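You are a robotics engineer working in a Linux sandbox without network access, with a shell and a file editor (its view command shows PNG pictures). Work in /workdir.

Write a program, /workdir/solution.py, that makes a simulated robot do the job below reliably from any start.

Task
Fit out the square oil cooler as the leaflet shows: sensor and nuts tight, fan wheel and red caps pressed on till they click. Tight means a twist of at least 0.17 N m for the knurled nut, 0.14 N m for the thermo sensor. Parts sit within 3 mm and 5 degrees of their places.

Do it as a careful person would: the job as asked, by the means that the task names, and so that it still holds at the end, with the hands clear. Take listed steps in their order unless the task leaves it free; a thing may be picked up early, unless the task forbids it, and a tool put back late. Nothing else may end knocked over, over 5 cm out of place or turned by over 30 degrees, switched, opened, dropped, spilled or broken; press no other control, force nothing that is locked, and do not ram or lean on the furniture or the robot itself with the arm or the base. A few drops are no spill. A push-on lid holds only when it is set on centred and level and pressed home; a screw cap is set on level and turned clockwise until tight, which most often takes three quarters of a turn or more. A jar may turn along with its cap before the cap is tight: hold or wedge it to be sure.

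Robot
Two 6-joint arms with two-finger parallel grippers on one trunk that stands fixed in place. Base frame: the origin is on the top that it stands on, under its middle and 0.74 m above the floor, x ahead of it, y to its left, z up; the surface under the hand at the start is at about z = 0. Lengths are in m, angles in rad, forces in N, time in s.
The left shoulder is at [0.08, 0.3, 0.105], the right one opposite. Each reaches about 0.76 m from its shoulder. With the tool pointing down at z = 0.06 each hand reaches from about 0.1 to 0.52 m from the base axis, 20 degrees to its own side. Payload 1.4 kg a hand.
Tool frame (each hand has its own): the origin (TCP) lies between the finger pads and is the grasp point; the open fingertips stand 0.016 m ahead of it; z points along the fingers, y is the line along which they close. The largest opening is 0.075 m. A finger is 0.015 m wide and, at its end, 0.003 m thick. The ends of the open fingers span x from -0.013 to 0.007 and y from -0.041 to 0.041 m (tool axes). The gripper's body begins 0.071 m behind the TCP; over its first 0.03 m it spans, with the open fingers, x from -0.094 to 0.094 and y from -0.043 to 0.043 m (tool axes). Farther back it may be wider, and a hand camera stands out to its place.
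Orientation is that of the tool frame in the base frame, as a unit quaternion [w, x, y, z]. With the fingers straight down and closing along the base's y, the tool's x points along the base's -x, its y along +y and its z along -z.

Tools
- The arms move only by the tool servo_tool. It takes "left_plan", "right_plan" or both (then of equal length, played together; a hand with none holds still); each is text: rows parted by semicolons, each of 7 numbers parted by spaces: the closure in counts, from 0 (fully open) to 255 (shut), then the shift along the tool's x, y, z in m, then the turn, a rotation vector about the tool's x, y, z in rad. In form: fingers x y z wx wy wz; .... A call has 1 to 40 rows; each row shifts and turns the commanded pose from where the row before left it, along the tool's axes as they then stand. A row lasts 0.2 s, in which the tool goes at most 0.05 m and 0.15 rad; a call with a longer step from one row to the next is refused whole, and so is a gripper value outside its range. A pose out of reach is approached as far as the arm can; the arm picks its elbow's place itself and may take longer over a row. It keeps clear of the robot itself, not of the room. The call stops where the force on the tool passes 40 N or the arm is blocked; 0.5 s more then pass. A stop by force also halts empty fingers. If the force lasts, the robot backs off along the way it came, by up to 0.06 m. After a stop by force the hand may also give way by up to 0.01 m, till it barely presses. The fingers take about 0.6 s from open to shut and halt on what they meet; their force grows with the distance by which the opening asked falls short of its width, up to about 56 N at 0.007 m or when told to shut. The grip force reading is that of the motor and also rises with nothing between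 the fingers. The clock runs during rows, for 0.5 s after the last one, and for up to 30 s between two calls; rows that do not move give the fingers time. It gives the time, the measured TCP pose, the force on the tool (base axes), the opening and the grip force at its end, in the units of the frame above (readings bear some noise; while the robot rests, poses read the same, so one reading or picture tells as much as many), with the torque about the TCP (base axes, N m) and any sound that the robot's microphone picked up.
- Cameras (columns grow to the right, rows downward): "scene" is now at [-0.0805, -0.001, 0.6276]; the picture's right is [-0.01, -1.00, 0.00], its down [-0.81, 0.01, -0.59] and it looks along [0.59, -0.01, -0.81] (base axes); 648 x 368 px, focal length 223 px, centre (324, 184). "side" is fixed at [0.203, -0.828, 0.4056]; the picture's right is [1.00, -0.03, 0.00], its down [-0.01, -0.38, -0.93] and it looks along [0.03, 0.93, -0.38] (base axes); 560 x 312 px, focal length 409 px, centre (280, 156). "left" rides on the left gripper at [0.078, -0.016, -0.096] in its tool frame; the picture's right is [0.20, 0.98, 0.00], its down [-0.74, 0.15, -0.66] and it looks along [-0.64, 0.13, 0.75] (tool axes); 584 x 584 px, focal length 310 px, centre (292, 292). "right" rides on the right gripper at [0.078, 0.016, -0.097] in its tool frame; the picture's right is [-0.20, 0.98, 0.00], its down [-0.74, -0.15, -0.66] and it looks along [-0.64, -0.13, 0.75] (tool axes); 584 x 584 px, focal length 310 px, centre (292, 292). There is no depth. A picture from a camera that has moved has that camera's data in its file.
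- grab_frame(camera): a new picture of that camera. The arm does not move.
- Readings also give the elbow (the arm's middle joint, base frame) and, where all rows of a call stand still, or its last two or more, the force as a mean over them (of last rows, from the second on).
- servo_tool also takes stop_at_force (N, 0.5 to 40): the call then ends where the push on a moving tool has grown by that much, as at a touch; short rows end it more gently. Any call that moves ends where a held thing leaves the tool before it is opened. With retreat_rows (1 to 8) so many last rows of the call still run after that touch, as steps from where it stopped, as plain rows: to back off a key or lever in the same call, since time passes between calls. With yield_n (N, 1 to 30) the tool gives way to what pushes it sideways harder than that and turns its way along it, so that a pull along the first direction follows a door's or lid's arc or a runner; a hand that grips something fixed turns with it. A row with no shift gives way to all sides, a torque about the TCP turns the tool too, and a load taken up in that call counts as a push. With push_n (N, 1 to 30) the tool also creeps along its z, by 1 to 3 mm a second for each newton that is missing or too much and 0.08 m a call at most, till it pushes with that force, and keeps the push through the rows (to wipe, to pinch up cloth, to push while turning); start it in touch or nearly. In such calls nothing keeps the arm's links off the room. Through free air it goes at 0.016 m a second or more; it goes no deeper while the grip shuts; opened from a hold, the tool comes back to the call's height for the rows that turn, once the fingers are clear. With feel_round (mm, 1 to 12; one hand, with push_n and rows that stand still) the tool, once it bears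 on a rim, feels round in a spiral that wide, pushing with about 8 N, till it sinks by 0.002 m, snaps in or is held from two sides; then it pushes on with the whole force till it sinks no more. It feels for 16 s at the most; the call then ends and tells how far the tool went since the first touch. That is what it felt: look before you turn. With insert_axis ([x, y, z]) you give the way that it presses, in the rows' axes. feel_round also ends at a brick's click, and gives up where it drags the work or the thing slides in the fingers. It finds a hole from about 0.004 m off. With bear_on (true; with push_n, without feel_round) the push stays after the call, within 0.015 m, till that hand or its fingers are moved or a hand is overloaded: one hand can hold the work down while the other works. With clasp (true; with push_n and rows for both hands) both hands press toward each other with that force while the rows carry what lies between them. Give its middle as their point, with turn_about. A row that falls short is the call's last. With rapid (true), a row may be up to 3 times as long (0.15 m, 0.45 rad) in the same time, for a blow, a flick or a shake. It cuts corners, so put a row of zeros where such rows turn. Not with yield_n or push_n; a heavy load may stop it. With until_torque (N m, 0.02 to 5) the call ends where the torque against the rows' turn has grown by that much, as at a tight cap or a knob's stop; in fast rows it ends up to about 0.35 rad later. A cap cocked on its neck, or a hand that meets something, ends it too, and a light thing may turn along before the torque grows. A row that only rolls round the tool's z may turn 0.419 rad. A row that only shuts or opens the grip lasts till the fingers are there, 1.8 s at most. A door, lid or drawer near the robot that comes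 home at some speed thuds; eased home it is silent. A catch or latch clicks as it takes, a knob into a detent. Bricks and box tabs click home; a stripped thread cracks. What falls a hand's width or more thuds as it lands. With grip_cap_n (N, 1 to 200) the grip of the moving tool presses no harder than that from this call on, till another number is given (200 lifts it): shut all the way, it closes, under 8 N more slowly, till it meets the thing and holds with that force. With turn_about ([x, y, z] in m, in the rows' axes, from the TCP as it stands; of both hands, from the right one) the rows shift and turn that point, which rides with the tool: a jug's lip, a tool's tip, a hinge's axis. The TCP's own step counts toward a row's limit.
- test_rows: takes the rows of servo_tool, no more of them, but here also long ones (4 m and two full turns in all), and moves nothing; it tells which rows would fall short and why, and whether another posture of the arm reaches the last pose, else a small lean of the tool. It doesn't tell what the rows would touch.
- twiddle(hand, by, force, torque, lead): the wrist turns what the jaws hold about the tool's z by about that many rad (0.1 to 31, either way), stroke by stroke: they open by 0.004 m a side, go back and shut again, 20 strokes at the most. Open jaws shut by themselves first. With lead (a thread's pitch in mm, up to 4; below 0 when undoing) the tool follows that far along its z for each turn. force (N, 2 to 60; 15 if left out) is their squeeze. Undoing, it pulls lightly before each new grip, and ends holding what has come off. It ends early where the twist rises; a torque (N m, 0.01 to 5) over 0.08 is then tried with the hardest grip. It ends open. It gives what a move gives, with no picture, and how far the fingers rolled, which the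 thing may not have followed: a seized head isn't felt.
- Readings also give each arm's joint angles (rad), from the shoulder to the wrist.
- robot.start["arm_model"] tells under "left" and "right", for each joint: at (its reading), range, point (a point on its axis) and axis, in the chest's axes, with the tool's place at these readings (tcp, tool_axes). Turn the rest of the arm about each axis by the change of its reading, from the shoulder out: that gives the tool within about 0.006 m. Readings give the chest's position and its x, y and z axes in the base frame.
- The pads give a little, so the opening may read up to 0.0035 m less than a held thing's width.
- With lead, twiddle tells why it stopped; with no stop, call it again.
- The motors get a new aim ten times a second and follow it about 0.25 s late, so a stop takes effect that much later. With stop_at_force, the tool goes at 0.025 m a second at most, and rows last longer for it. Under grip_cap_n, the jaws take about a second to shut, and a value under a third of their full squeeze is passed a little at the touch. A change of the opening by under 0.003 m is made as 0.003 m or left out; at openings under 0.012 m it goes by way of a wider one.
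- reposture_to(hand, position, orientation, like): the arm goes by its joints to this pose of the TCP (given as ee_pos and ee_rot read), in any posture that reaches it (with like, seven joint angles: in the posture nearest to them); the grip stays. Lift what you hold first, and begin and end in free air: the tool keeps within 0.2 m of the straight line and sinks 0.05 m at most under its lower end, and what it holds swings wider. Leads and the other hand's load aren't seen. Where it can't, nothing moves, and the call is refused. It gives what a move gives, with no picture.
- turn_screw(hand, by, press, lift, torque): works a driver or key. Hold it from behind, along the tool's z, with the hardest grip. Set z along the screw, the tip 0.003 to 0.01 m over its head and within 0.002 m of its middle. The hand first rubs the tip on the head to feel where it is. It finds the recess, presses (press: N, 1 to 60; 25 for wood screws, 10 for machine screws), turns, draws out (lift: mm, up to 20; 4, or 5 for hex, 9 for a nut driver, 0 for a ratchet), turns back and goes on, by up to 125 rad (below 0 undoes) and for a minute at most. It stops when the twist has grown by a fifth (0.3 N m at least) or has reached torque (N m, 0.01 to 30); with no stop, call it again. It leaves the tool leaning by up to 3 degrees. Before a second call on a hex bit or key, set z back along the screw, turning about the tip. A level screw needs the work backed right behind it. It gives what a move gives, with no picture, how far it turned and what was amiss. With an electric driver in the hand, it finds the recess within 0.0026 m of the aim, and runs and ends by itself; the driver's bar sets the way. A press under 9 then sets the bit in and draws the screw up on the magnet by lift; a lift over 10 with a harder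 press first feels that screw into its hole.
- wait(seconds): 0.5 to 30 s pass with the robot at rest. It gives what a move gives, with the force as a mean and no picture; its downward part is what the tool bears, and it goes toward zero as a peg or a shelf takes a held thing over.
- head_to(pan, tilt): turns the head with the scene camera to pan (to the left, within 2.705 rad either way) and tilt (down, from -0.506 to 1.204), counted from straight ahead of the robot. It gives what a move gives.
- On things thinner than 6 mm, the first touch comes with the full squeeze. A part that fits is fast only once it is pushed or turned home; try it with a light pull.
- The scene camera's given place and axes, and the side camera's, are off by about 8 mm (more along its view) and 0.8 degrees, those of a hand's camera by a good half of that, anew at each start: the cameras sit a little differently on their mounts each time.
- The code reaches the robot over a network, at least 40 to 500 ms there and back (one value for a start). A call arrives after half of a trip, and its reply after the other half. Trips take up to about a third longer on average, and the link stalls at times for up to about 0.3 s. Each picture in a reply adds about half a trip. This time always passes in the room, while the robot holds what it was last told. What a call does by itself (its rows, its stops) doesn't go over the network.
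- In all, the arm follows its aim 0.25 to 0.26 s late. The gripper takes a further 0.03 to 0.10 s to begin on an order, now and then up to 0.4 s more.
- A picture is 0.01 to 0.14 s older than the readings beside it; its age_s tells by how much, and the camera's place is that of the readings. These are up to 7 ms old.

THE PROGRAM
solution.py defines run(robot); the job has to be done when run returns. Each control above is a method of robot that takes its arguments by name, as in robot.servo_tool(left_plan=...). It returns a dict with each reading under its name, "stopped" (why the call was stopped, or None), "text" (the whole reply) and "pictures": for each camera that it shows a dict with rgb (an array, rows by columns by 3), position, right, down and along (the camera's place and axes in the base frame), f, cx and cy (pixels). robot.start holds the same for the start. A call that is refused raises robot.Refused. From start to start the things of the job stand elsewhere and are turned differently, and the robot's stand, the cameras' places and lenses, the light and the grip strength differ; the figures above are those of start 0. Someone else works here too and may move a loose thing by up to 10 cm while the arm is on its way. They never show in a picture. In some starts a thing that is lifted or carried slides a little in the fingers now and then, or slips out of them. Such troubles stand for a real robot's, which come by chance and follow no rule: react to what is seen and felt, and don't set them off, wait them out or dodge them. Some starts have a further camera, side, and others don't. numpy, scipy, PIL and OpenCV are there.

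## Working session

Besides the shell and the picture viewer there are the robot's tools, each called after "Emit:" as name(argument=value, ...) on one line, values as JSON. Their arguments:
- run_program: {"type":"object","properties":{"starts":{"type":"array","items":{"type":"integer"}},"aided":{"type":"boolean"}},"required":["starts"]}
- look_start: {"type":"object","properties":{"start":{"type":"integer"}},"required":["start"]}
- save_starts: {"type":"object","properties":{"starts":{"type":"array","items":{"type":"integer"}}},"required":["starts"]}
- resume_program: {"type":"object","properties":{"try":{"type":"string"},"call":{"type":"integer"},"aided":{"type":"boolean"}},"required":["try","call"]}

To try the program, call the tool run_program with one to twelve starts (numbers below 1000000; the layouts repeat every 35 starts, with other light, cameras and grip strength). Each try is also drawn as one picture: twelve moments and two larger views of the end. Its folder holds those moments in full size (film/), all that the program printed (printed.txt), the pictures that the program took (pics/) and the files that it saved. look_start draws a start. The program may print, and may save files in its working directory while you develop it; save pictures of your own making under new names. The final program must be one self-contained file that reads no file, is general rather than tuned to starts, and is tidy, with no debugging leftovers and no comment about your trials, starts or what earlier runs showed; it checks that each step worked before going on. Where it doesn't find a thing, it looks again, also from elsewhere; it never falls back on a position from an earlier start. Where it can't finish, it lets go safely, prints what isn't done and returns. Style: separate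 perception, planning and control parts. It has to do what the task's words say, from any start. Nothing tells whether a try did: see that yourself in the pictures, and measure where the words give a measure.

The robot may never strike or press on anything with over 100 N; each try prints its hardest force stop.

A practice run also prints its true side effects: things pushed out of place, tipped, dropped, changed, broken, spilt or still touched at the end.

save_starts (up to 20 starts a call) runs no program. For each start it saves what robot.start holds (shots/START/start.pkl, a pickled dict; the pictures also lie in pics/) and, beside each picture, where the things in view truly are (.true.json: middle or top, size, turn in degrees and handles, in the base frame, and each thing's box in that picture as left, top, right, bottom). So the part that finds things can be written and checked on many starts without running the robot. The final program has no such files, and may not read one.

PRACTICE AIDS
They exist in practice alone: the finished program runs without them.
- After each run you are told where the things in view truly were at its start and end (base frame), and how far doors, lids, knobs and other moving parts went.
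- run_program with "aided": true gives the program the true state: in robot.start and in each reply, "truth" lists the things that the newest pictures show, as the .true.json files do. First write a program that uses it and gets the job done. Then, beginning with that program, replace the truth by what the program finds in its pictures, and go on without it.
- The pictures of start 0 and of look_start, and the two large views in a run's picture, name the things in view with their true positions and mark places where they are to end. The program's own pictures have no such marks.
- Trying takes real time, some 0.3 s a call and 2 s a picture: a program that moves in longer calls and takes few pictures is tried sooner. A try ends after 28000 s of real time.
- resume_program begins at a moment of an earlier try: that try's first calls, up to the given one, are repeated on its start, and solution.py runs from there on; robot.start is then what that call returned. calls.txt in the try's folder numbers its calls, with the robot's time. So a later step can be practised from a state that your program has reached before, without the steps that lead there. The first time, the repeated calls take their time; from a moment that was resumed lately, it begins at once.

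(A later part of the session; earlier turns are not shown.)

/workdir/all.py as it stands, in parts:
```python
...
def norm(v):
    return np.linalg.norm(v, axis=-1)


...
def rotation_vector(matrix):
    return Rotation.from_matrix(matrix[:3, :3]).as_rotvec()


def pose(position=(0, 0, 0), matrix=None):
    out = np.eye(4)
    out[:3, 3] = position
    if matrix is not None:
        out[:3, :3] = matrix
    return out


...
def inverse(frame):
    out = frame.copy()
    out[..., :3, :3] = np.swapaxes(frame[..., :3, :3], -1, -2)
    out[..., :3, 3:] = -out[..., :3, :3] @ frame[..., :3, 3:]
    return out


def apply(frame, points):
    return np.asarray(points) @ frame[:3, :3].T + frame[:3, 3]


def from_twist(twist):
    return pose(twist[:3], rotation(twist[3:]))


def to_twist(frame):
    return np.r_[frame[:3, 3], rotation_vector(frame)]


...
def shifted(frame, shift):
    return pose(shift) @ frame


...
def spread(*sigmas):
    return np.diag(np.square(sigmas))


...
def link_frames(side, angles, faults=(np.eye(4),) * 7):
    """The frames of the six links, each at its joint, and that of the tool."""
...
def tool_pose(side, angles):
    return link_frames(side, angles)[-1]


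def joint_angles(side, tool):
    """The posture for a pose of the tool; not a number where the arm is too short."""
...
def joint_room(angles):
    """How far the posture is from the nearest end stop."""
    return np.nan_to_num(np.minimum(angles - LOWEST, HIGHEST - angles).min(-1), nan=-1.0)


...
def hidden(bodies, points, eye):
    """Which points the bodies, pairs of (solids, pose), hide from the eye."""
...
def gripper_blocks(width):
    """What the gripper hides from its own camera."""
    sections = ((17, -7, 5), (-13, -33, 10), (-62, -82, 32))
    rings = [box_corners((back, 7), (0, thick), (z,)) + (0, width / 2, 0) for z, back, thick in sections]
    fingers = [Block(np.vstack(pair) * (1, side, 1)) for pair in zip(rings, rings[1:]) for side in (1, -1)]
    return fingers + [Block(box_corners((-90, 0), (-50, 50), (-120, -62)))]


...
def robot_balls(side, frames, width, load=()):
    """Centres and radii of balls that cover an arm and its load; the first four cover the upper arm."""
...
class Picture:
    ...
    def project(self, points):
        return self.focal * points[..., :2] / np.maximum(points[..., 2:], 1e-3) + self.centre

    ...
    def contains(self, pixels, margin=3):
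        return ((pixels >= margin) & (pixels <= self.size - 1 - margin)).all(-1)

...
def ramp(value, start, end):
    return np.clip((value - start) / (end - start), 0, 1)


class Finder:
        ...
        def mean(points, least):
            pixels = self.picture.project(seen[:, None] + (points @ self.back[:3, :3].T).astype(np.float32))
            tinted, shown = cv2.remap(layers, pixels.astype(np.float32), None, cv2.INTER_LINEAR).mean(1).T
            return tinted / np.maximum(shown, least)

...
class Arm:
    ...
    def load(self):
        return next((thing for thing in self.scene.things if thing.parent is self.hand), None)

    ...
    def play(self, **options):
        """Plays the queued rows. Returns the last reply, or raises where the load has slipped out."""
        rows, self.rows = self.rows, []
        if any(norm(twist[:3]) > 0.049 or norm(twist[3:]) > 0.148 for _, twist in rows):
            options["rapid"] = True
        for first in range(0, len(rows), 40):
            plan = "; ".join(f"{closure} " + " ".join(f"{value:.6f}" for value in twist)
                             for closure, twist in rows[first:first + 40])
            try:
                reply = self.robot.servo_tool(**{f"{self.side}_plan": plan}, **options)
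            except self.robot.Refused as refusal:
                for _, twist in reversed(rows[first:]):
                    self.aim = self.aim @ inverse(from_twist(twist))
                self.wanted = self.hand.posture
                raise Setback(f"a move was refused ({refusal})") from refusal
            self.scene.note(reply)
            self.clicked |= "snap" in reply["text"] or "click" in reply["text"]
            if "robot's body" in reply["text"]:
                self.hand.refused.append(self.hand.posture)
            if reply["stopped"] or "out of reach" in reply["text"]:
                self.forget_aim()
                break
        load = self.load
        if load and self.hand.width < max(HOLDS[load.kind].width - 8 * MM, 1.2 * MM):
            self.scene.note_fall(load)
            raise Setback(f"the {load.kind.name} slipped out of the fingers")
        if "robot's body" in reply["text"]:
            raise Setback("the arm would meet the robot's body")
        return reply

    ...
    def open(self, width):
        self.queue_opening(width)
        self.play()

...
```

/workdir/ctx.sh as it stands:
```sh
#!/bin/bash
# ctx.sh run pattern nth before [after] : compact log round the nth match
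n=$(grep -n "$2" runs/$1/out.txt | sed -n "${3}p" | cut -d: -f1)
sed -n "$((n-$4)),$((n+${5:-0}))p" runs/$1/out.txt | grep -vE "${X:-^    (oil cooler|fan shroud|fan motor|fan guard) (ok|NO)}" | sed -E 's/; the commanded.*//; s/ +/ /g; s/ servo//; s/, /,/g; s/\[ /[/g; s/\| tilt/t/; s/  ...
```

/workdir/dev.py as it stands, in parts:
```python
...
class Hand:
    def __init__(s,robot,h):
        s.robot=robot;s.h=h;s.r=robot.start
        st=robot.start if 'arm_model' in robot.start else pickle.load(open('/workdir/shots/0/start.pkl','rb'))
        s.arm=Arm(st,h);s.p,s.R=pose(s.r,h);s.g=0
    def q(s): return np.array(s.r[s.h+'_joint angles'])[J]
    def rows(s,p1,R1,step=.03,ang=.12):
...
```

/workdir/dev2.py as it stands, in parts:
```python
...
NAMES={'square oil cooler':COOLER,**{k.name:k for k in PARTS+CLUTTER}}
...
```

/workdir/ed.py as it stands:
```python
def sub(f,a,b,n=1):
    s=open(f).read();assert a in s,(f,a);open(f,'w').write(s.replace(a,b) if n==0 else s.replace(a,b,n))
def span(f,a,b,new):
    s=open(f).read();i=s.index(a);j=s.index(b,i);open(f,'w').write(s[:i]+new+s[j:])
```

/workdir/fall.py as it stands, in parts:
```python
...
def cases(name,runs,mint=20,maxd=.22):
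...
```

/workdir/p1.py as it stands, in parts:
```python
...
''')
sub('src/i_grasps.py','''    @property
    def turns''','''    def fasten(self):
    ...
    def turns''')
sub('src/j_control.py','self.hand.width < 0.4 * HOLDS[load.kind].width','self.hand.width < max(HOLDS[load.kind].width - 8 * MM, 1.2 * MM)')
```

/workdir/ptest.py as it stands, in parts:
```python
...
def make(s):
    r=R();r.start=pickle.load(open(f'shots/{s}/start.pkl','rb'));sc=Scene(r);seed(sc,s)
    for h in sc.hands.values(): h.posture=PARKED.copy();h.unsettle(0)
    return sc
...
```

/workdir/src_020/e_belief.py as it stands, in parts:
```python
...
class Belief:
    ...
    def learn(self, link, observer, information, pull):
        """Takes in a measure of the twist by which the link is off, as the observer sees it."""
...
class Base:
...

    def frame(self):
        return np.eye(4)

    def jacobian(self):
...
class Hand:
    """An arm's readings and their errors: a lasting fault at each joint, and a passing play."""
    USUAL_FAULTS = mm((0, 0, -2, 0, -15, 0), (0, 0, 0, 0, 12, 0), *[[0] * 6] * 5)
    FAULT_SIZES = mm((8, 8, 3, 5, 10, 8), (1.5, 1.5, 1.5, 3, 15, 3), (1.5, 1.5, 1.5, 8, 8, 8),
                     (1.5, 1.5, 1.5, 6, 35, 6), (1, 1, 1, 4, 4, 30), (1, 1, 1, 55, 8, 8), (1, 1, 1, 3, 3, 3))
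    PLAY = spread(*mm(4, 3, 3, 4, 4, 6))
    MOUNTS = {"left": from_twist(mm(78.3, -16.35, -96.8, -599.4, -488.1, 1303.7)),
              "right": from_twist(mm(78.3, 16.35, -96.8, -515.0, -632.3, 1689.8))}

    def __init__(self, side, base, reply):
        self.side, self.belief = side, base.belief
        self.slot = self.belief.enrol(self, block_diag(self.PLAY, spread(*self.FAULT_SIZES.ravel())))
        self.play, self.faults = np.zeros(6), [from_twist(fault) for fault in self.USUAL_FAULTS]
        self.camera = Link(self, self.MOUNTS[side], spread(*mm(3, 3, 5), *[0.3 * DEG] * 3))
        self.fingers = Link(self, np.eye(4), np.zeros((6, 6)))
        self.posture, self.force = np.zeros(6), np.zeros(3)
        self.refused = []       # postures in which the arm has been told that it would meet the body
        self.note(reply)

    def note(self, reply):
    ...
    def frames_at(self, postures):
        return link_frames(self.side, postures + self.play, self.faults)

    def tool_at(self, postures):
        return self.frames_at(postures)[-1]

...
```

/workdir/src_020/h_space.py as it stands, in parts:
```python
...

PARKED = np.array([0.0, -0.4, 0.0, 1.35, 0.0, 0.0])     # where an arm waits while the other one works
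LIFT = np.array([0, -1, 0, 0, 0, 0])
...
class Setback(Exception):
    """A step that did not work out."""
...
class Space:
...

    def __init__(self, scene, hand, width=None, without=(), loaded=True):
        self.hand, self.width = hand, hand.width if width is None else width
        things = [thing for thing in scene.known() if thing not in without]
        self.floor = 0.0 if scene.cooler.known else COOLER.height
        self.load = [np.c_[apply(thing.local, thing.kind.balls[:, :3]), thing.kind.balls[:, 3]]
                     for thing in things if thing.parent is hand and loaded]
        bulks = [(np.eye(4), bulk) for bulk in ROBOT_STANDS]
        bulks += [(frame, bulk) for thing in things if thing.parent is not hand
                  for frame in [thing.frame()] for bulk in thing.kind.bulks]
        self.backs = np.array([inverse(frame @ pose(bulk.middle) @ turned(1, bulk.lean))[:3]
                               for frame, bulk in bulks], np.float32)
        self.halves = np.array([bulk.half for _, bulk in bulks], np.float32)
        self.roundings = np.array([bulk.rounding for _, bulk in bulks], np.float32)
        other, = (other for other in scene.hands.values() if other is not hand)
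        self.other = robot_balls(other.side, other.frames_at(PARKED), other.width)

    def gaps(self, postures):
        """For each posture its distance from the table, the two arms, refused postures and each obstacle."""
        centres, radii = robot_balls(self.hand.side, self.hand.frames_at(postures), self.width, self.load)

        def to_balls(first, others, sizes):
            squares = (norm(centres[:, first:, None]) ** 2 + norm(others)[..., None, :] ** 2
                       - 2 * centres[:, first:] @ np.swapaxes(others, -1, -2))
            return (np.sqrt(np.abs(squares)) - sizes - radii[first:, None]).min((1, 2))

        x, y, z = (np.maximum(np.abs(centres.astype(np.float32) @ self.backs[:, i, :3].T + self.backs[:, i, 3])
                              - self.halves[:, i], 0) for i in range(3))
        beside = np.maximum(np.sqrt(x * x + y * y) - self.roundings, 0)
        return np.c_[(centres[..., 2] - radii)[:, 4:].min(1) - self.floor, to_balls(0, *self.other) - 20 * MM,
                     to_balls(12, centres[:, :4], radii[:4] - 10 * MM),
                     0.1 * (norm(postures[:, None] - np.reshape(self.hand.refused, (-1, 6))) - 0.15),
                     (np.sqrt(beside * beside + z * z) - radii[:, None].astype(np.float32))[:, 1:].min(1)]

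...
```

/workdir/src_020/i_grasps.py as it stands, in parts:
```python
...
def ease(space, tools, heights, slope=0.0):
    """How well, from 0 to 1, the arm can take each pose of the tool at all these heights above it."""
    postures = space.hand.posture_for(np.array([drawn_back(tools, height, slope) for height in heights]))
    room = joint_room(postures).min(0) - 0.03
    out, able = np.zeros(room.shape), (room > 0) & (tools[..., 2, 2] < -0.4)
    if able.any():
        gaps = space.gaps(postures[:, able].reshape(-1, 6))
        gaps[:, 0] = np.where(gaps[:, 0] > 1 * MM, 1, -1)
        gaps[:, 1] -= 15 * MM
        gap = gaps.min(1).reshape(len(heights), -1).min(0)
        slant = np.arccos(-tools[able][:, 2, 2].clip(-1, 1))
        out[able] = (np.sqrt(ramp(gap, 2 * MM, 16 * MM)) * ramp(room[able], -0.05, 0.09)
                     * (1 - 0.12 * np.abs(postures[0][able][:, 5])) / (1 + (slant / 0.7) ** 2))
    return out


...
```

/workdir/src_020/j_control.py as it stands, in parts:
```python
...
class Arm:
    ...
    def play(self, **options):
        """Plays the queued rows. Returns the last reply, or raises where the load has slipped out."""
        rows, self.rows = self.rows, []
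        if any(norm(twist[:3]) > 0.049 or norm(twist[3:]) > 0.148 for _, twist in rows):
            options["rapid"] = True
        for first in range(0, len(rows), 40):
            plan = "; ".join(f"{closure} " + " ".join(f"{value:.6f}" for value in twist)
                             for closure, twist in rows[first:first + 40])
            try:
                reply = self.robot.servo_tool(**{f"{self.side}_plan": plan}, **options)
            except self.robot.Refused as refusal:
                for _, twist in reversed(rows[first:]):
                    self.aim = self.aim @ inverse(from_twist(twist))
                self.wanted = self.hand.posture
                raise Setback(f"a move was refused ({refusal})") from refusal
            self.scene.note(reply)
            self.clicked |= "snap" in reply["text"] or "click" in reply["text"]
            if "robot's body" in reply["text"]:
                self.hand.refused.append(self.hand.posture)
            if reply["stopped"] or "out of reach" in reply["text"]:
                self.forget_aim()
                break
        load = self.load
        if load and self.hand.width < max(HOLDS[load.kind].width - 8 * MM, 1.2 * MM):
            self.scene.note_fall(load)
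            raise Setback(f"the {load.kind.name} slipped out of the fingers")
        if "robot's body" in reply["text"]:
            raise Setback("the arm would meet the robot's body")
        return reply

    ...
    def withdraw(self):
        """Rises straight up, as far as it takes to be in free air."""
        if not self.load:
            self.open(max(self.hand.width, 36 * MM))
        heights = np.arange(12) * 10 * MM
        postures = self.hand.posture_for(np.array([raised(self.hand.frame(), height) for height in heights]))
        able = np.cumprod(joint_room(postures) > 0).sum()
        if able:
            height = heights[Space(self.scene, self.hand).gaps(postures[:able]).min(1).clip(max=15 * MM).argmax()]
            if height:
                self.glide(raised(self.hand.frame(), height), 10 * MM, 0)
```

```bash
cd /workdir; W=230 ./ctx.sh 020_start15 '^#1093' 1 14 9; echo; W=200 ./ctx.sh 020_start15 '^#1406' 1 12 3; grep '^#12[3-9].*view\|^#13.*view' runs/020_start15/out.txt | head -3; cat mont.py | head -20
```

```text
 fan wheel ok 0.74 0.90 sur 2.0 d[-1.2 2.5 1.7] (493.3 546.4 0.0 t -0.0 0.0 yaw 21.4) true [512. 541.] z[0. 24.] tilt 0
#1086 l 2 p [506.9 562.4 43.7] F [5.1,2.6,0.4] w 58.1 0.0  lag [-6.6 -3.8 -2.1]
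#1087 l 2 p [503.8 561.6 45.1] F [6.5,3.3,1.5] w 58.1 0.2  lag [-9.8 -4.6 3.3]
#1088 l 1 p [506.9 562.6 43.9] F [2.3,0.1,0.3] w 58.1 0.0  lag [-6.9 -3.5 2. ]
#1089 l 1 p [510.2 564.2 44.4] F [0.7,-0.4,0.3] w 58.1 0.0  lag [-3.8 -1.7 2.4]
#1090 l 1 p [513.4 566.1 44.5] F [4.0,1.6,1.6] w 58.1 0.1  lag [-0.7 0.2 2.2]
#1091 l 1 {G 50} p [513.1 565.9 45. ] F [-2.6,-1.7,0.3] w 39.2 45.4 
#1092 l 3 p [543.1 580.8 79.6] F [-9.7,-5.8,-5.4] w 39.2 44.7 
PLAN left score 1.00 lean 0 seat [0. 0. 28.] cpu 0.0
#1093 l 26 p [574.6 595.1 161.8] F [-7.8,-4.6,-7.3] w 39.2 45.4 ['left hand out of reach,approached as far as the arm can: row 5 (row 5: joint 4 at its end (1 is at the shoulder); short by 0.021 m and 0.035 rad)','stopped in row 6
PRINT Setback: the arm was held up on its way.
#1094 r 1 p [282.8 -299.6 278. ] F [0.5,0.1,-0.3] w 35.9 0.0 
PLAN left score 1.00 lean 0 seat [0. 0. 28.] cpu 0.0
#1095 l 27 p [290.6 174.4 161. ] F [2.0,-1.4,1.0] w 39.2 44.8 
#1096 view 201 fan wheel ok 0.79 0.81 sur 1.2 d[-1.6 0.1 1.6] (277.1 185.9 121.7 t -1.2 -2.2 yaw 70.9) true [297. 185.] z[118. 148.] tilt 2

TAKE knurled nut (371.4 -44.3 -0.1 t 2.9 0.3 yaw 0.0) real 4149 cpu 340
PLAN left score 0.88 lean 5 seat [-72. 72. 121.] cpu 0.9
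#1401 l 4 p [395.4 -75.3 58.3] F [4.7,-4.0,-0.8] w 40.0 0.1 ['the left upper arm leant on something,up to 11 N']
#1402 view 263 FALLFIND knurled nut (382.4 -54.4 5.9 t -31.3 -27.3 yaw -139.4) [378. -58. 11.] T46 False true [396. -50.] z[-6. 27.] tilt 46 yaw 58.0 cpu 6.8
PRINT Setback: the knurled nut does not lie as it seemed to.
#1403 l 1 p [393.7 -74.3 57.9] F [2.5,-1.5,-0.8] w 40.0 0.1 
#1404 l 2 p [417.1 -95.7 97.4] F [-11.1,12.7,-4.2] w 40.0 0.1 ['the left upper arm leant on something,up to 15 N'] lag [23.5 -22. 23.9]
#1405 r 1 p [281.3 -300. 277.2] F [0.8,0.5,1.4] w 40.0 0.1 ['the left upper arm leant on something,up to 22 N']
TAKE knurled nut (382.4 -54.4 5.9 t -31.3 -27.3 yaw -139.4) real 4173 cpu 348
PLAN left score 0.56 lean 15 RELAY [191. -23. -0.] cpu 19.2
#1406 l 21 p [430.8 -100.6 107.7] F [2.7,-2.8,2.4] w 40.0 0.1 ['the left upper arm leant on something,up to 28 N','stopped in row 3 : the force on the tool passed its limit at 40 N (the readings are f
PRINT Setback: the arm was held up on its way.
GAVE UP knurled nut
#1407 l 1 p [426.3 -95.7 98. ] F [5.8,-6.5,2.0] w 40.0 0.1 
#13 pic left view 6
#128 pic left view 27
#130 pic left view 28
import sys,cv2,numpy as np
def mont(files,cols=3,scale=1.0,rot=False,crop=None,out='v/a.png',label=True):
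    ims=[]
    for f in files:
        im=cv2.imread(f) if isinstance(f,str) else f
        if crop: im=im[crop[1]:crop[3],crop[0]:crop[2]]
        if rot: im=im[::-1,::-1]
        im=cv2.resize(np.ascontiguousarray(im),None,fx=scale,fy=scale,interpolation=cv2.INTER_CUBIC if scale>=1 else cv2.INTER_AREA)
        if label and isinstance(f,str): cv2.putText(im,f.split('/')[-1][:-4],(2,12),0,.45,(0,255,255),1)
        ims.append(im)
    h=max(i.shape[0] for i in ims);w=max(i.shape[1] for i in ims)
    ims=[np.pad(i,((0,h-i.shape[0]),(0,w-i.shape[1]),(0,0))) for i in ims]
    cols=min(cols,len(ims))
    while len(ims)%cols: ims.append(np.zeros_like(ims[0]))
    cv2.imwrite(out,np.vstack([np.hstack(ims[i:i+cols]) for i in range(0,len(ims),cols)]))
if __name__=='__main__':
    import argparse
    p=argparse.ArgumentParser();p.add_argument('f',nargs='+');p.add_argument('-c',type=int,default=3);p.add_argument('-s',type=float,default=1);p.add_argument('-r',action='store_true');p.add_argument('-k');p.add_argument('-o',default='v/a.png')
    a=p.parse_args();mont(a.f,a.c,a.s,a.r,[int(v) for v in a.k.split(',')] if a.k else None,a.o)
```

```bash
cd /workdir; python3 - <<'E'
from dev2 import *
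import collections
R=collections.defaultdict(list)
for s in range(40):
    m=pickle.load(open(f'shots/{s}/start.pkl','rb'))['arm_model']
    if s==15: print(m['left'])
    for h in BASES:
        J=m[h]['joints'] if 'joints' in m[h] else m[h]
        R[str([j['range'] for j in J])].append((s,h[0]))
for k,v in R.items(): print(k,len(v))
for r in sorted(glob.glob('runs/020*/calls.pkl')):
    C=pickle.load(open(r,'rb'))
    print(r[9:16],[np.round(np.sort([x[3][h+'_joint angles'][4] for x in C if x[1]=='servo_tool'])[-3:],2) for h in BASES],collections.Counter(re.sub(r'[\d.]+ [Nm]','#',l)[:100] for x in C if x[1]=='servo_tool' for l in x[3]['text'].split('\n') if 'leant' in l or 'reach' in l or 'touch' in l or 'ram' in l).most_common(3))
E
```

```text
Traceback (most recent call last):
  File "<stdin>", line 9, in <module>
TypeError: string indices must be integers, not 'str'
```

```bash
cd /workdir; python3 - <<'E'
from dev2 import *
import collections
R=collections.defaultdict(list)
for s in range(40):
    m=pickle.load(open(f'shots/{s}/start.pkl','rb'))['arm_model']
    if s in(15,): print(m['left'])
    for h in BASES:
        R[str(m[h]['range'])].append((s,h[0]))
for k,v in R.items(): print(k,len(v))
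for r in sorted(glob.glob('runs/020*/calls.pkl')):
    C=pickle.load(open(r,'rb'))
    print(r[9:16],[np.round(np.sort([x[3][h+'_joint angles'][4] for x in C if x[1]=='servo_tool'])[-3:],2) for h in BASES],collections.Counter(re.sub(r'[\d.]+ [Nm]','#',l.replace(' hand out of reach, approached as far as the arm can',''))[:70] for x in C if x[1]=='servo_tool' for l in x[3]['text'].split('\n') if 'leant' in l or 'reach' in l or 'touch' in l).most_common(3))
E
```

```text
{'at': [0.00925, 0.43546, 0.0, 1.36205, 1.35228, 1.5804, 0.00977], 'range': [[-2.58309, 3.01942], [-1.53589, 2.05949], [0.0, 0.0], [0.03491, 3.05433], [-1.53589, 1.53589], [0.03491, 3.10669], [-2.05949, 2.05949]], 'point': [[0.06, 0.3, -0.0409], [0.08, 0.2998, 0.0], [0.08, 0.2998, 0.0], [0.1914, 0.2988, 0.2394], [0.4436, 0.2964, 0.2428], [0.4825, 0.2961, 0.1684], [0.4427, 0.2968, 0.1335]], 'axis': [[0.0, 0.0, -1.0], [0.0093, 1.0, 0.0], [0.0, 0.0, 0.0], [0.0093, 1.0, 0.0], [0.0093, 1.0, 0.0], [0.9999, -0.0093, -0.0082], [0.0081, -0.0096, 0.9999]], 'slides': [False, False, False, False, False, False, False], 'tcp': [0.3976, 0.298, 0.0028], 'tool_axes': [[-1.0, -0.0006, 0.0081], [-0.0005, 1.0, 0.0096], [-0.0081, 0.0096, -0.9999]]}
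[[-2.58309, 3.01942], [-1.53589, 2.05949], [0.0, 0.0], [0.03491, 3.05433], [-1.53589, 1.53589], [0.03491, 3.10669], [-2.05949, 2.05949]] 80
start12 [array([1.49, 1.5 , 1.5 ]), array([1.41, 1.43, 1.45])] []
start14 [array([1.49, 1.5 , 1.5 ]), array([1.35, 1.35, 1.43])] []
start15 [array([1.43, 1.44, 1.44]), array([1.43, 1.43, 1.43])] [('the left upper arm leant on something, up to #', 4), ('left: row 3 (row 3: joint 4 at its end (1 is at the shoulder); short b', 2), ('left: row 4 (row 4: joint 4 at its end (1 is at the shoulder); short b', 1)]
start17 [array([1.43, 1.44, 1.46]), array([1.43, 1.43, 1.43])] []
start18 [array([1.49, 1.5 , 1.52]), array([1.43, 1.44, 1.44])] []
start21 [array([1.42, 1.44, 1.46]), array([1.39, 1.41, 1.43])] [("left: row 1 (row 1: the arm would meet the robot's body; short by # an", 1)]
start27 [array([1.5, 1.5, 1.5]), array([1.35, 1.36, 1.43])] []
start29 [array([1.5 , 1.51, 1.51]), array([1.37, 1.37, 1.43])] []
start6/ [array([1.5, 1.5, 1.5]), array([1.4 , 1.42, 1.44])] []
start8/ [array([1.5 , 1.5 , 1.51]), array([1.43, 1.43, 1.44])] []
start9/ [array([1.5 , 1.51, 1.51]), array([1.36, 1.36, 1.45])] []
```

```bash
cd /workdir; cat > kerr.py <<'E'
from dev2 import *
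for run in sys.argv[2:]:
    V=pickle.load(open(f'runs/{run}/views.pkl','rb'));last=None;print(run)
    for i,v in enumerate(V):
        h=v['name']
        if h!=sys.argv[1]: continue
        q,w,F=v['hands'][h];R=tool_pose(h,q)
        if last is not None and min(norm(q[:3]-l[:3]) for l in last)<.45: continue
        last=(last or [])+[q]
        d=[(norm(T[:2,3]-F[:2,3]),np.array(t['centre'][:2])-T[:2,3]) for n,T in v['things'] for t in v['truth'] if NAMES.get(t['name']) and NAMES[t['name']].name==n and norm(np.array(t['centre'][:2])-T[:2,3])<.04 and t['tilt']<5]
        print(i,q,'bel-read',np.round((F-R)[:3,3]*1e3),np.round(rotation_vector(F@inverse(R))/DEG,1),'true-bel',d and np.round(min(d,key=lambda x:x[0])[1]*1e3))
E
python3 kerr.py left 020_start15 020_start8; python3 kerr.py right 020_start15
```

```text
020_start15
1 [-0.01  0.44 -0.21  1.35  0.01 -0.01] bel-read [-0. -0. -1.] [ 0.  -0.2  0. ] true-bel [27.  4.]
5 [ 1.5  -0.28  0.29  1.37 -0.25 -0.91] bel-read [ -2. -26.  -8.] [-7.4  1.7  0.3] true-bel [25.  0.]
8 [-1.18 -0.29  0.3   1.37  0.02 -1.12] bel-read [  5.  20. -11.] [ 7.7  0.4 -0.4] true-bel [21. -1.]
9 [ 0.51  0.28 -0.26  0.9   0.06 -1.09] bel-read [-24. -16. -24.] [-1.8  7.4  0.5] true-bel [25. -2.]
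11 [-0.38  0.39 -0.55  1.4  -0.11  0.13] bel-read [-18.   9. -12.] [ 4.8  6.  -0.2] true-bel [22. -1.]
17 [-0.22 -0.15  0.05  1.37  0.07  0.57] bel-read [-22.   5.  -9.] [ 3.6  6.7 -0.1] true-bel [22. -0.]
25 [ 0.93  0.43  0.04  0.94 -0.2   1.26] bel-read [-16. -30.  -6.] [-4.5  5.5 -0.6] true-bel [21. -2.]
27 [ 0.62  0.85 -0.42  1.37  0.54  0.82] bel-read [-13. -18.   9.] [-3.3  7.1 -0.9] true-bel [21. -2.]
35 [-0.91  0.18  0.13  1.15 -0.05 -0.06] bel-read [-3. 21. -3.] [ 7.2  2.9 -0.6] true-bel [19. -0.]
169 [-0.94  0.68 -0.44  1.11  0.03 -0.78] bel-read [ -4.  23. -13.] [ 7.7  2.9 -0.7] true-bel [18. -1.]
190 [ 1.12 -0.2   0.57  0.9  -0.05  0.13] bel-read [-14. -34.  -8.] [-5.5  5.  -0.8] true-bel [24. -1.]
199 [ 0.45  0.94 -0.88  1.31 -0.03  1.8 ] bel-read [-23. -17.  -9.] [-1.4  7.3 -0.9] true-bel [21. -1.]
204 [-1.35  0.46 -0.1   0.97 -0.04  0.09] bel-read [  8.  25. -12.] [ 8.3 -0.2 -0.9] true-bel [19.  0.]
216 [-0.23 -0.49  0.41  1.33 -0.01 -0.08] bel-read [-21.   5. -10.] [ 4.1  6.6 -0.6] true-bel [19. -0.]
257 [-0.82  0.92 -0.85  1.29 -0.11  0.03] bel-read [ -9.  22. -11.] [ 7.1  3.8 -0.8] true-bel [21.  0.]
020_start8
1 [-0.01  0.43 -0.23  1.37 -0.01 -0.01] bel-read [-0. -0. -1.] [ 0.  -0.2  0. ] true-bel [ -7. -14.]
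6 [ 0.65  0.23 -0.18  1.45 -0.07 -0.85] bel-read [ 2.  1. -2.] [-2.7  1.7 -0.4] true-bel [-1. -7.]
8 [ 1.38 -0.1   0.11  1.32  0.07  1.37] bel-read [ 9. -3. -9.] [-4.  -0.6 -0.5] true-bel [ 1. -8.]
11 [-0.78  0.36  0.04  1.12 -0.    0.17] bel-read [ 1. 17. -3.] [ 2.4  2.7 -0.3] true-bel [ 2. -5.]
18 [-1.1  -0.09  0.61  0.99 -0.   -0.05] bel-read [ 5. 21. -3.] [ 3.2  1.8 -0.1] true-bel [ 1. -8.]
20 [-0.04 -0.54  0.72  1.33  0.03 -0.38] bel-read [-2.  7. -1.] [-0.9  3.2 -0.2] true-bel [ 1. -7.]
26 [-0.19  0.2   0.12  1.    0.02 -0.01] bel-read [-2. 11. -4.] [-0.3  3.3 -0.1] true-bel [ 1. -8.]
27 [-0.56  0.79 -0.6   1.13  0.01 -0.04] bel-read [-1. 17. -5.] [ 1.5  2.9 -0.2] true-bel [ 0. -8.]
29 [-0.39 -0.45  0.37  1.44  0.08 -0.38] bel-read [-1. 13. -3.] [ 0.4  3.4 -0.1] true-bel [-0. -9.]
32 [-0.85  1.04 -1.05  1.23  0.    0.02] bel-read [ 2. 21. -8.] [ 2.6  2.2 -0.4] true-bel [ 0. -8.]
34 [ 0.47 -0.42  0.35  1.33  0.04 -0.05] bel-read [ 0.  2. -5.] [-3.   2.1 -0.2] true-bel [ 2. -8.]
69 [ 0.49  0.91 -0.84  1.43  0.01  1.9 ] bel-read [-0.  1. -6.] [-2.6  2.5 -0.1] true-bel [ 3. -9.]
74 [-1.28  0.78 -0.59  1.23 -0.04  0.48] bel-read [ 8. 26. -7.] [ 3.6  1.1 -0.1] true-bel [ 1. -8.]
105 [-1.3   0.26  0.22  0.86  0.01 -0.07] bel-read [ 8. 25. -7.] [ 3.7  1.1 -0.1] true-bel [ 2. -9.]
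020_start15
2 [ 0.01  0.44 -0.29  1.43  0.01  0.01] bel-read [-0.  0. -1.] [-0.  -0.2 -0. ] true-bel [19.  0.]
4 [ 0.72  0.13 -0.08  1.36  0.13  0.36] bel-read [-20.  -1.  -2.] [-1.8  0.3 -0.3] true-bel [12.  1.]
10 [-0.07 -0.24  0.19  1.28  0.08  1.35] bel-read [-21.   4.  -3.] [-0.8 -0.3  0.8] true-bel [19. -5.]
170 [ 0.45  0.98 -0.87  1.01 -0.02  0.11] bel-read [-18.  -2.   0.] [-1.1 -0.9  0.3] true-bel [20. -1.]
173 [0.87 0.21 0.38 0.55 0.02 0.02] bel-read [-18.   0.  -3.] [-0.8 -1.3  0.4] true-bel [22. -2.]
258 [ 0.26  0.34  0.3   0.19  0.5  -0.45] bel-read [-21.   0.  -0.] [-1.1 -1.1  0.1] true-bel [21. -1.]
```

```bash
cd /workdir; cat > kget.py <<'E'
from dev2 import *
D={}
for f in sorted(glob.glob('runs/0[12][90]_*/views.pkl')):
    if '010' in f: continue
    V=pickle.load(open(f,'rb'));st=pickle.load(open(f.replace('views','start'),'rb'))
    for h in BASES:
        rows=[]
        for v in V[12:]:
            if v['name']!=h: continue
            q,w,F=v['hands'][h]
            ok=[x for x in v['fits'] if x['support']>.6 and x['share']>.2 and not x['held'] and norm(x['frame'][:3,3])<.3]
            e=[]
            for x in ok:
                p=apply(v['cam'],x['frame'][:3,3]);e+=[np.array(t['centre'][:2])-p[:2] for t in v['truth'] if NAMES.get(t['name']) and NAMES[t['name']].name==x['kind'] and norm(np.array(t['centre'][:2])-p[:2])<.035 and t['tilt']<3]
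            if e: rows.append((q,shifted(v['cam']@ok[0]['tool'],np.r_[np.median(e,0),0])))
        D[f[5:-10],h]=(pose(st[h+'_ee_pos'],Rotation.from_quat(np.roll(st[h+'_ee_rot'],-1)).as_matrix()),rows)
pickle.dump(D,open('kget.pkl','wb'))
E
python3 kget.py; cat > kfit5.py <<'E'
from dev2 import *
from scipy.optimize import least_squares
D=pickle.load(open('kget.pkl','rb'));S=[]
for (run,h),(R0,rows) in D.items():
    rows=[r for r in rows if r[0][2]>-.75]
    if len(rows)<25: continue
    R=tool_pose(h,np.array([r[0] for r in rows]));T=np.array([r[1] for r in rows])
    def a(x,R): return shifted(tool_pose(h,joint_angles(h,R)+x[:6]),x[6:])
    def b(x,R): return tool_pose(h,joint_angles(h,shifted(R,x[6:]))+x[:6])
    out=f'{run[2:]:10} {h[0]}'
    for m in a,b:
        def res(x):
            P=np.nan_to_num(m(x,R));E=P[:,:3,:3]@np.swapaxes(T[:,:3,:3],1,2);return np.c_[(P-T)[:,:3,3]*1e3,E[:,[2,0,1],[1,2,0]]*200].ravel()
        s=least_squares(res,np.zeros(9),x_scale=.01,loss='soft_l1');r=np.abs(s.fun.reshape(-1,6))
        out+=' | %.2f %.2f'%(r[:,:3].mean(),r[:,3:].mean())
    print(out,np.round(s.x*1e3).astype(int),np.round((m(s.x,R0)-R0)[:3,3]*1e3))
E
python3 kfit5.py
```

```text
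9_start0   l | 0.92 0.75 | 0.92 0.76 [-1  0  0 37 11 38  8 -2 -5] [-1.  1. -3.]
9_start1   l | 0.73 0.66 | 0.73 0.67 [-11  -2  15  15  35  22   6  -3   0] [-1.  1. -2.]
9_start1   r | 0.91 0.67 | 0.91 0.67 [ 0  7  2 17 -3 -1  5 -1 -2] [ 1. -2. -4.]
9_start11  l | 0.68 0.75 | 0.68 0.76 [ 2 -3  6 15  1 27  5 -1 -2] [ 0.  1. -2.]
9_start12  l | 0.67 0.43 | 0.71 0.44 [  3  -1   6 -74 -13 -19 -17   2   3] [-0. -0. -0.]
9_start14  l | 0.88 0.82 | 0.88 0.82 [  5   2   1   8 -28  69   1   0  -4] [-1.  0. -4.]
9_start19  l | 0.81 0.70 | 0.81 0.70 [  9  -3   5 -48 -28  35 -10   1   1] [ 0.  1. -1.]
9_start27  l | 0.85 0.81 | 0.85 0.81 [ 1 -3  8 -2 10 11  1 -2 -1] [-0.  0. -1.]
9_start6   l | 0.63 0.84 | 0.63 0.84 [ -3  -3  -4   0   8 -75  -1   2  -4] [-0. -1. -2.]
9_start7   l | 0.93 0.99 | 0.93 1.00 [  4  -4   4 -23  -1 -21  -5   0  -1] [-0.  0. -2.]
9_start8   l | 0.93 1.06 | 0.97 1.13 [ -1  -8   6  60 -10   1  16   2  -5] [ 0.  0. -0.]
9_start9   l | 0.70 0.53 | 0.71 0.54 [ -3  -9   8 -27  24 -33  -4  -1  -1] [ 0.  1. -1.]
0_start12  l | 0.61 0.40 | 0.64 0.45 [  1  -2  -1 -66  -7 -19 -16   1   1] [-0. -1. -1.]
0_start14  l | 1.10 0.76 | 1.10 0.76 [  8   3   1   5 -27  70   1  -1  -3] [-0.  1. -3.]
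0_start15  l | 0.91 0.63 | 1.06 0.78 [ -3 -11   8 137  41  13  33 -10 -12] [-0. -3. -1.]
0_start17  l | 0.84 0.93 | 0.84 0.93 [  4  -2   5   6 -14 -21   2   1  -2] [-0. -1. -2.]
0_start18  l | 0.76 0.50 | 0.76 0.51 [  1  -3   5  37 -14  17  11   1  -4] [ 0. -0. -2.]
0_start18  r | 0.81 0.58 | 0.81 0.59 [  8  -3   7  29 -44 -54   8   5  -3] [-0. -2. -2.]
0_start27  l | 0.97 0.86 | 0.97 0.85 [-1 -5 15 -7 15  7  1 -2  0] [-0.  0. -1.]
0_start29  l | 0.76 0.89 | 0.76 0.90 [ -1  -7  18 -36   3 -23  -4   1   1] [ 0. -0. -2.]
0_start6   l | 0.80 0.75 | 0.80 0.75 [ -6  -3   6  -8  11 -77   0   3  -1] [ 0. -1. -2.]
0_start8   l | 0.83 0.95 | 0.86 1.04 [  3  -8  13  54 -14   1  16   2  -3] [-0.  0. -0.]
0_start9   l | 0.72 0.54 | 0.73 0.55 [ -5  -8  13 -29  25 -35  -3   0   0] [ 1.  0. -1.]
```

```bash
cd /workdir; python3 - <<'E'
from dev2 import *
def RP(r,h): return pose(r[h+'_ee_pos'],Rotation.from_quat(np.roll(r[h+'_ee_rot'],-1)).as_matrix())
def rows(k,h): return [from_twist(np.array(x.split(),float)[1:]) for x in k[h+'_plan'].split(';')]
for f in sorted(glob.glob('runs/0[12][0-9]_*/calls.pkl')):
    if int(f[5:8])<15: continue
    C=pickle.load(open(f,'rb'))
    for h in BASES:
        L=[c for c in C if c[1]=='servo_tool' and h+'_plan' in c[2]];shown=0
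        for i,c in enumerate(L[:-3]):
            if 'out of reach' in c[3]['text'] and not c[3]['stopped'] and shown<2:
                shown+=1;R=rows(c[2],h);A=[c[4][h]]
                for r in R[::-1]: A.insert(0,A[0]@inverse(r))
                print(f[5:16],c[0],len(R),[l[l.index(':'):] for l in c[3]['text'].split('\n') if 'reach' in l],'dt %.1f'%(c[3]['time']-L[i-1][3]['time']))
                print('   aims',[np.round(a[:3,3]*1e3) for a in A[:5]+A[-1:]],'meas',np.round(RP(c[3],h)[:3,3]*1e3))
                for d in L[i+1:i+4]: print('     ',d[0],len(rows(d[2],h)),'meas-aim',np.round(to_twist(inverse(d[4][h])@RP(d[3],h))*1e3),'reach' in d[3]['text'])
E
```

```text
019_start0/ 103 3 [": row 1 (row 1: the arm would meet the robot's body; short by 0.005 m and 0.017 rad)"] dt 0.8
   aims [array([140., 155.,  88.]), array([137., 160.,  83.]), array([135., 165.,  80.]), array([134., 168.,  77.]), array([134., 168.,  77.])] meas [140. 155.  89.]
      104 4 meas-aim [ -25.    1.  -16.   -4. -122.    3.] True
      105 5 meas-aim [ -32.    1.  -22.   -8. -162.    3.] True
      106 6 meas-aim [ -39.    1.  -27.  -11. -195.    3.] True
019_start0/ 104 4 [": row 1 (row 1: the arm would meet the robot's body; short by 0.011 m and 0.052 rad)"] dt 0.8
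   aims [array([141., 155.,  89.]), array([137., 163.,  82.]), array([135., 167.,  78.]), array([133., 172.,  74.]), array([131., 176.,  71.]), array([131., 176.,  71.])] meas [140. 155.  89.]
      105 5 meas-aim [ -32.    1.  -22.   -8. -162.    3.] True
      106 6 meas-aim [ -39.    1.  -27.  -11. -195.    3.] True
      107 7 meas-aim [ -44.    2.  -31.  -13. -221.    3.] True
019_start7/ 500 18 [": row 18 (row 18: the arm would meet the robot's body; short by 0.003 m and 0.0 rad)"] dt 5.4
   aims [array([594., -45.,  43.]), array([589., -42.,  41.]), array([580., -36.,  46.]), array([565., -26.,  54.]), array([543., -15.,  63.]), array([165., -75.,  30.])] meas [171. -74.  31.]
      502 3 meas-aim [-15.  -2. -12.   8.  -5.  -0.] True
      503 5 meas-aim [-20.  -1. -18.   7.  -5.  -0.] True
      504 1 meas-aim [-4. -3.  2. 11.  6.  1.] True
019_start7/ 502 3 [": row 1 (row 1: the arm would meet the robot's body; short by 0.009 m and 0.017 rad)"] dt 1.7
   aims [array([171., -74.,  31.]), array([168., -76.,  22.]), array([167., -76.,  17.]), array([166., -77.,  13.]), array([166., -77.,  13.])] meas [171. -75.  31.]
      503 5 meas-aim [-20.  -1. -18.   7.  -5.  -0.] True
      504 1 meas-aim [-4. -3.  2. 11.  6.  1.] True
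      505 1 meas-aim [ 0. -0.  0.  0.  0.  0.] False
019_start9/ 63 10 [": row 1 (row 1: the arm can't take that pose from this posture; short by 0.0 m and 0.07 rad)"] dt 2.0
   aims [array([370., 179.,  70.]), array([370., 179.,  70.]), array([369., 177.,  72.]), array([370., 180.,  73.]), array([369., 181.,  73.]), array([367., 180.,  72.])] meas [357. 167.  70.]
      64 2 meas-aim [ -8.   1.  -4. -24. -76.  28.] False
      65 10 meas-aim [15.  7. -7. 34. 79. 10.] False
      66 24 meas-aim [  30.  -11.   -8.   18.   59. -426.] False
020_start15 141 6 [': row 4 (row 4: joint 4 at its end (1 is at the shoulder); short by 0.008 m and 0.035 rad)'] dt 8.2
   aims [array([334., 629.,  56.]), array([334., 629.,  56.]), array([332., 628.,  59.]), array([314., 618.,  67.]), array([307., 614.,  70.]), array([300., 609.,  47.])] meas [324. 627.  52.]
      142 1 meas-aim [ 0. -0.  0.  0.  0.  0.] False
      144 4 meas-aim [-10.  22.  -5. -90. -62. -59.] True
      146 4 meas-aim [  2.   3. -11. -49. -37. -26.] True
020_start15 144 4 [': row 2 (row 2: joint 4 at its end (1 is at the shoulder); short by 0.005 m and 0.035 rad)'] dt 7.7
   aims [array([324., 627.,  52.]), array([324., 627.,  52.]), array([316., 620.,  51.]), array([306., 611.,  52.]), array([301., 607.,  53.]), array([301., 607.,  53.])] meas [318. 623.  54.]
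      146 4 meas-aim [  2.   3. -11. -49. -37. -26.] True
      148 5 meas-aim [ 8. -6. -6. -2. -3. 12.] False
      149 3 meas-aim [ 8. -6. -1. 16. 13. 17.] False
020_start21 56 5 [": row 1 (row 1: the arm would meet the robot's body; short by 0.006 m and 0.017 rad)"] dt 1.8
   aims [array([146.,  56.,  62.]), array([150.,  58.,  55.]), array([151.,  58.,  51.]), array([153.,  58.,  46.]), array([154.,  58.,  42.]), array([155.,  58.,  37.])] meas [147.  55.  65.]
      57 1 meas-aim [-0.  0.  0. -3.  1. -2.] False
      58 6 meas-aim [ 8.  0.  5. -0. 16.  1.] False
      60 7 meas-aim [-5. -1. -0. -1. -6.  0.] False
```

```bash
cd /workdir
python3 - <<'E'
from ed import *
f='src/e_belief.py'
span(f,'    FAULT_SIZES =','    PLAY =','''    FAULT_SIZES = mm((20, 15, 8, 5, 10, 8), (1.5, 1.5, 1.5, 3, 15, 3), (1.5, 1.5, 1.5, 8, 8, 8),
                     (1.5, 1.5, 1.5, 6, 65, 6), (1, 1, 1, 4, 4, 32), (1, 1, 1, 55, 8, 8), (1, 1, 1, 3, 3, 3))
''')
sub(f,'''        self.refused = []       # postures in which the arm has been told that it would meet the body
        self.note(reply)
''','''        self.refused = []       # postures at which the arm would go no farther
        self.note(reply)
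        # In its home posture the tool's position, if not its attitude, is read nearly right.
        self.belief.learn(self.fingers, base, spread(1, 1, 1, 0, 0, 0) / (2 * MM) ** 2, np.zeros(6))
''')
sub(f,'''    def frame(self):
        return self.frames[-1]
''','''    def true_posture(self, postures):
        return joint_angles(self.side, self.tool_at(postures))

    def room(self, postures):
        return np.minimum(joint_room(postures), joint_room(self.true_posture(postures)))

    def frame(self):
        return self.frames[-1]
''')
f='src/h_space.py'
sub(f,'PARKED = np.array([0.0, -0.4, 0.0, 1.35, 0.0, 0.0]) ','PARKED = np.array([0.0, -0.4, 0.03, 1.3, 0.0, 0.0])')
sub(f,'''        """For each posture its distance from the table, the two arms, refused postures and each obstacle."""
        centres, radii = robot_balls(self.hand.side, self.hand.frames_at(postures), self.width, self.load)
''','''        """For each posture its distance from the table, the arms, end stops, refused postures and each obstacle."""
        if len(postures) > 60:
            return np.vstack([self.gaps(some) for some in np.array_split(postures, len(postures) // 60 + 1)])
        true = self.hand.true_posture(postures)
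        frames = link_frames(self.hand.side, np.where(np.isnan(true), postures, true))
        centres, radii = robot_balls(self.hand.side, frames, self.width, self.load)
''')
sub(f,'''                     to_balls(12, centres[:, :4], radii[:4] - 10 * MM),
''','''                     to_balls(12, centres[:, :4], radii[:4] - 10 * MM), 0.5 * (joint_room(true) - 0.01),
''')
f='src/i_grasps.py'
sub(f,'    room = joint_room(postures).min(0) - 0.03\n','    room = space.hand.room(postures).min(0) - 0.03\n')
sub(f,'''        out[able] = (np.sqrt(ramp(gap, 2 * MM, 16 * MM)) * ramp(room[able], -0.05, 0.09)
                     * (1 - 0.12 * np.abs(postures[0][able][:, 5])) / (1 + (slant / 0.7) ** 2))
''','''        elbow, roll = postures[0][able][:, [2, 5]].T
        out[able] = (np.sqrt(ramp(gap, space.margin, 16 * MM)) * ramp(room[able], -0.05, 0.09)
                     * ramp(elbow, -1.4, -0.9) * (1 - 0.12 * np.abs(roll)) / (1 + (slant / 0.7) ** 2))
''')
f='src/h_space.py'
sub(f,'''without=(), loaded=True):
        self.hand, self.width = hand, hand.width if width is None else width
''','''without=(), margin=2 * MM):
        self.hand, self.width, self.margin = hand, hand.width if width is None else width, margin
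''')
sub(f,' if thing.parent is hand and loaded]',' if thing.parent is hand]')
f='src/j_control.py'
sub(f,'''            if "robot's body" in reply["text"]:
                self.hand.refused.append(self.hand.posture)
            if reply["stopped"] or "out of reach" in reply["text"]:
''','''            if reply["stopped"] or "out of reach" in reply["text"]:
''')
sub(f,'''        if "robot's body" in reply["text"]:
            raise Setback("the arm would meet the robot's body")
''','''        if "out of reach" in reply["text"]:
            self.hand.refused.append(self.hand.posture)
            raise Setback("the arm would go no farther")
''')
sub(f,'        able = np.cumprod(joint_room(postures) > 0).sum()\n','        able = np.cumprod(self.hand.room(postures) > 0).sum()\n')
E
grep -n 'loaded' src/*.py; timeout 280 python3 prof.py 0 | cut -c1-170 | grep -v '^$' | head -16
```

```text
0 17s guR25 nuR0L10/24
Thu Dec 24 16:20:04 2026    /tmp/p.out
         3511948 function calls (3502199 primitive calls) in 17.583 seconds
   Ordered by: cumulative time
   List reduced from 572 to 22 due to restriction <22>
   ncalls  tottime  percall  cumtime  percall filename:lineno(function)
        1    0.000    0.000   17.584   17.584 {built-in method builtins.exec}
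        1    0.000    0.000   17.583   17.583 <string>:1(<module>)
        1    0.002    0.002   17.583   17.583 /workdir/ptest.py:12(one)
      325    0.042    0.000   14.273    0.044 /workdir/all.py:1510(ease)
2630/1131    2.700    0.001   13.809    0.012 /workdir/all.py:1388(gaps)
       32    0.000    0.000   13.794    0.431 /workdir/all.py:1700(plan)
       54    0.001    0.000   10.884    0.202 /workdir/all.py:1619(taking_ease)
       51    0.006    0.000   10.786    0.211 /workdir/all.py:1625(options)
     5056    4.307    0.001    4.817    0.001 /workdir/all.py:1396(to_balls)
       35    0.001    0.000    4.663    0.133 /workdir/all.py:1646(seating)
```

```bash
cd /workdir; cat > fset.py <<'E'
"""collects test cases for the fall finder -> fset.pkl"""
from dev2 import *
import collections
rng=np.random.default_rng(0);cases=[]
for s in (15,17,18,21,9):
    V=pickle.load(open(f'runs/020_start{s}/views.pkl','rb'));G=collections.defaultdict(list);gauge=np.zeros(3)
    for i,v in enumerate(V):
        if v['name']=='scene' or i<8: continue
        d=[np.r_[np.array(t['centre'][:2])-T[:2,3],0] for n,T in v['things'] for t in v['truth'] if n=='oil cooler' and 'oil cooler' in t['name']]
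        gauge=d[0] if d else gauge;v['gauge']=gauge;v['id']=f'{s}:{i}';v['s']=s;P=Picture(v['pic']);q,w,F=v['hands'][v['name']]
        held=any(f['held'] for f in v['fits']);v['fits']=None
        if w>.034 and not held: G['any',int(F[2,3]>.12),0].append((0,v,None))
        for t in v['truth']:
            k=NAMES.get(t['name'])
            if k not in (NUT,CAP,SPACER,SENSOR,MOTOR): continue
            c=np.array(t['centre'])-gauge;p=apply(inverse(v['cam']),c)
            if held and norm(c-apply(F,PINCH))<.025: continue
            if c[2]>.03 and t['tilt']<20 and not(k is NUT and c[2]<.06): continue
            if p[2]>0 and norm(p)<.36 and P.contains(P.project(p),45) and not hidden([(gripper_blocks(w),F)],c[None],v['cam'][:3,3])[0]:
                G[k.name,round(t['tilt']/45),tuple(np.round(c/.04)) if t['tilt']>20 or c[2]>.03 else 0].append((norm(p),v,t))
    for key,l in G.items():
        l.sort(key=lambda x:x[0]);n=7 if key[0]=='any' else 3
        for j in np.unique(np.linspace(0,len(l)-1,n).astype(int)): cases.append(l[j])
pickle.dump(cases,open('fset.pkl','wb'))
print(collections.Counter((t and t['name'],t and round(t['tilt']/45)) for _,_,t in cases))
E
python3 fset.py; ls -la fset.pkl
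```

```text
Counter({(None, None): 65, ('thermo sensor', 2): 21, ('port cap', 4): 21, ('knurled nut', 0): 18, ('rubber spacer', 0): 15, ('port cap', 0): 15, ('fan motor', 0): 15, ('rubber spacer', 2): 14, ('knurled nut', 4): 14, ('thermo sensor', 0): 13, ('port cap', 2): 11, ('port cap', 3): 3, ('knurled nut', 1): 3, ('rubber spacer', 1): 3, ('knurled nut', 2): 3})
-rw-r--r-- 1 agent agent 200061018 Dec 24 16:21 fset.pkl
```

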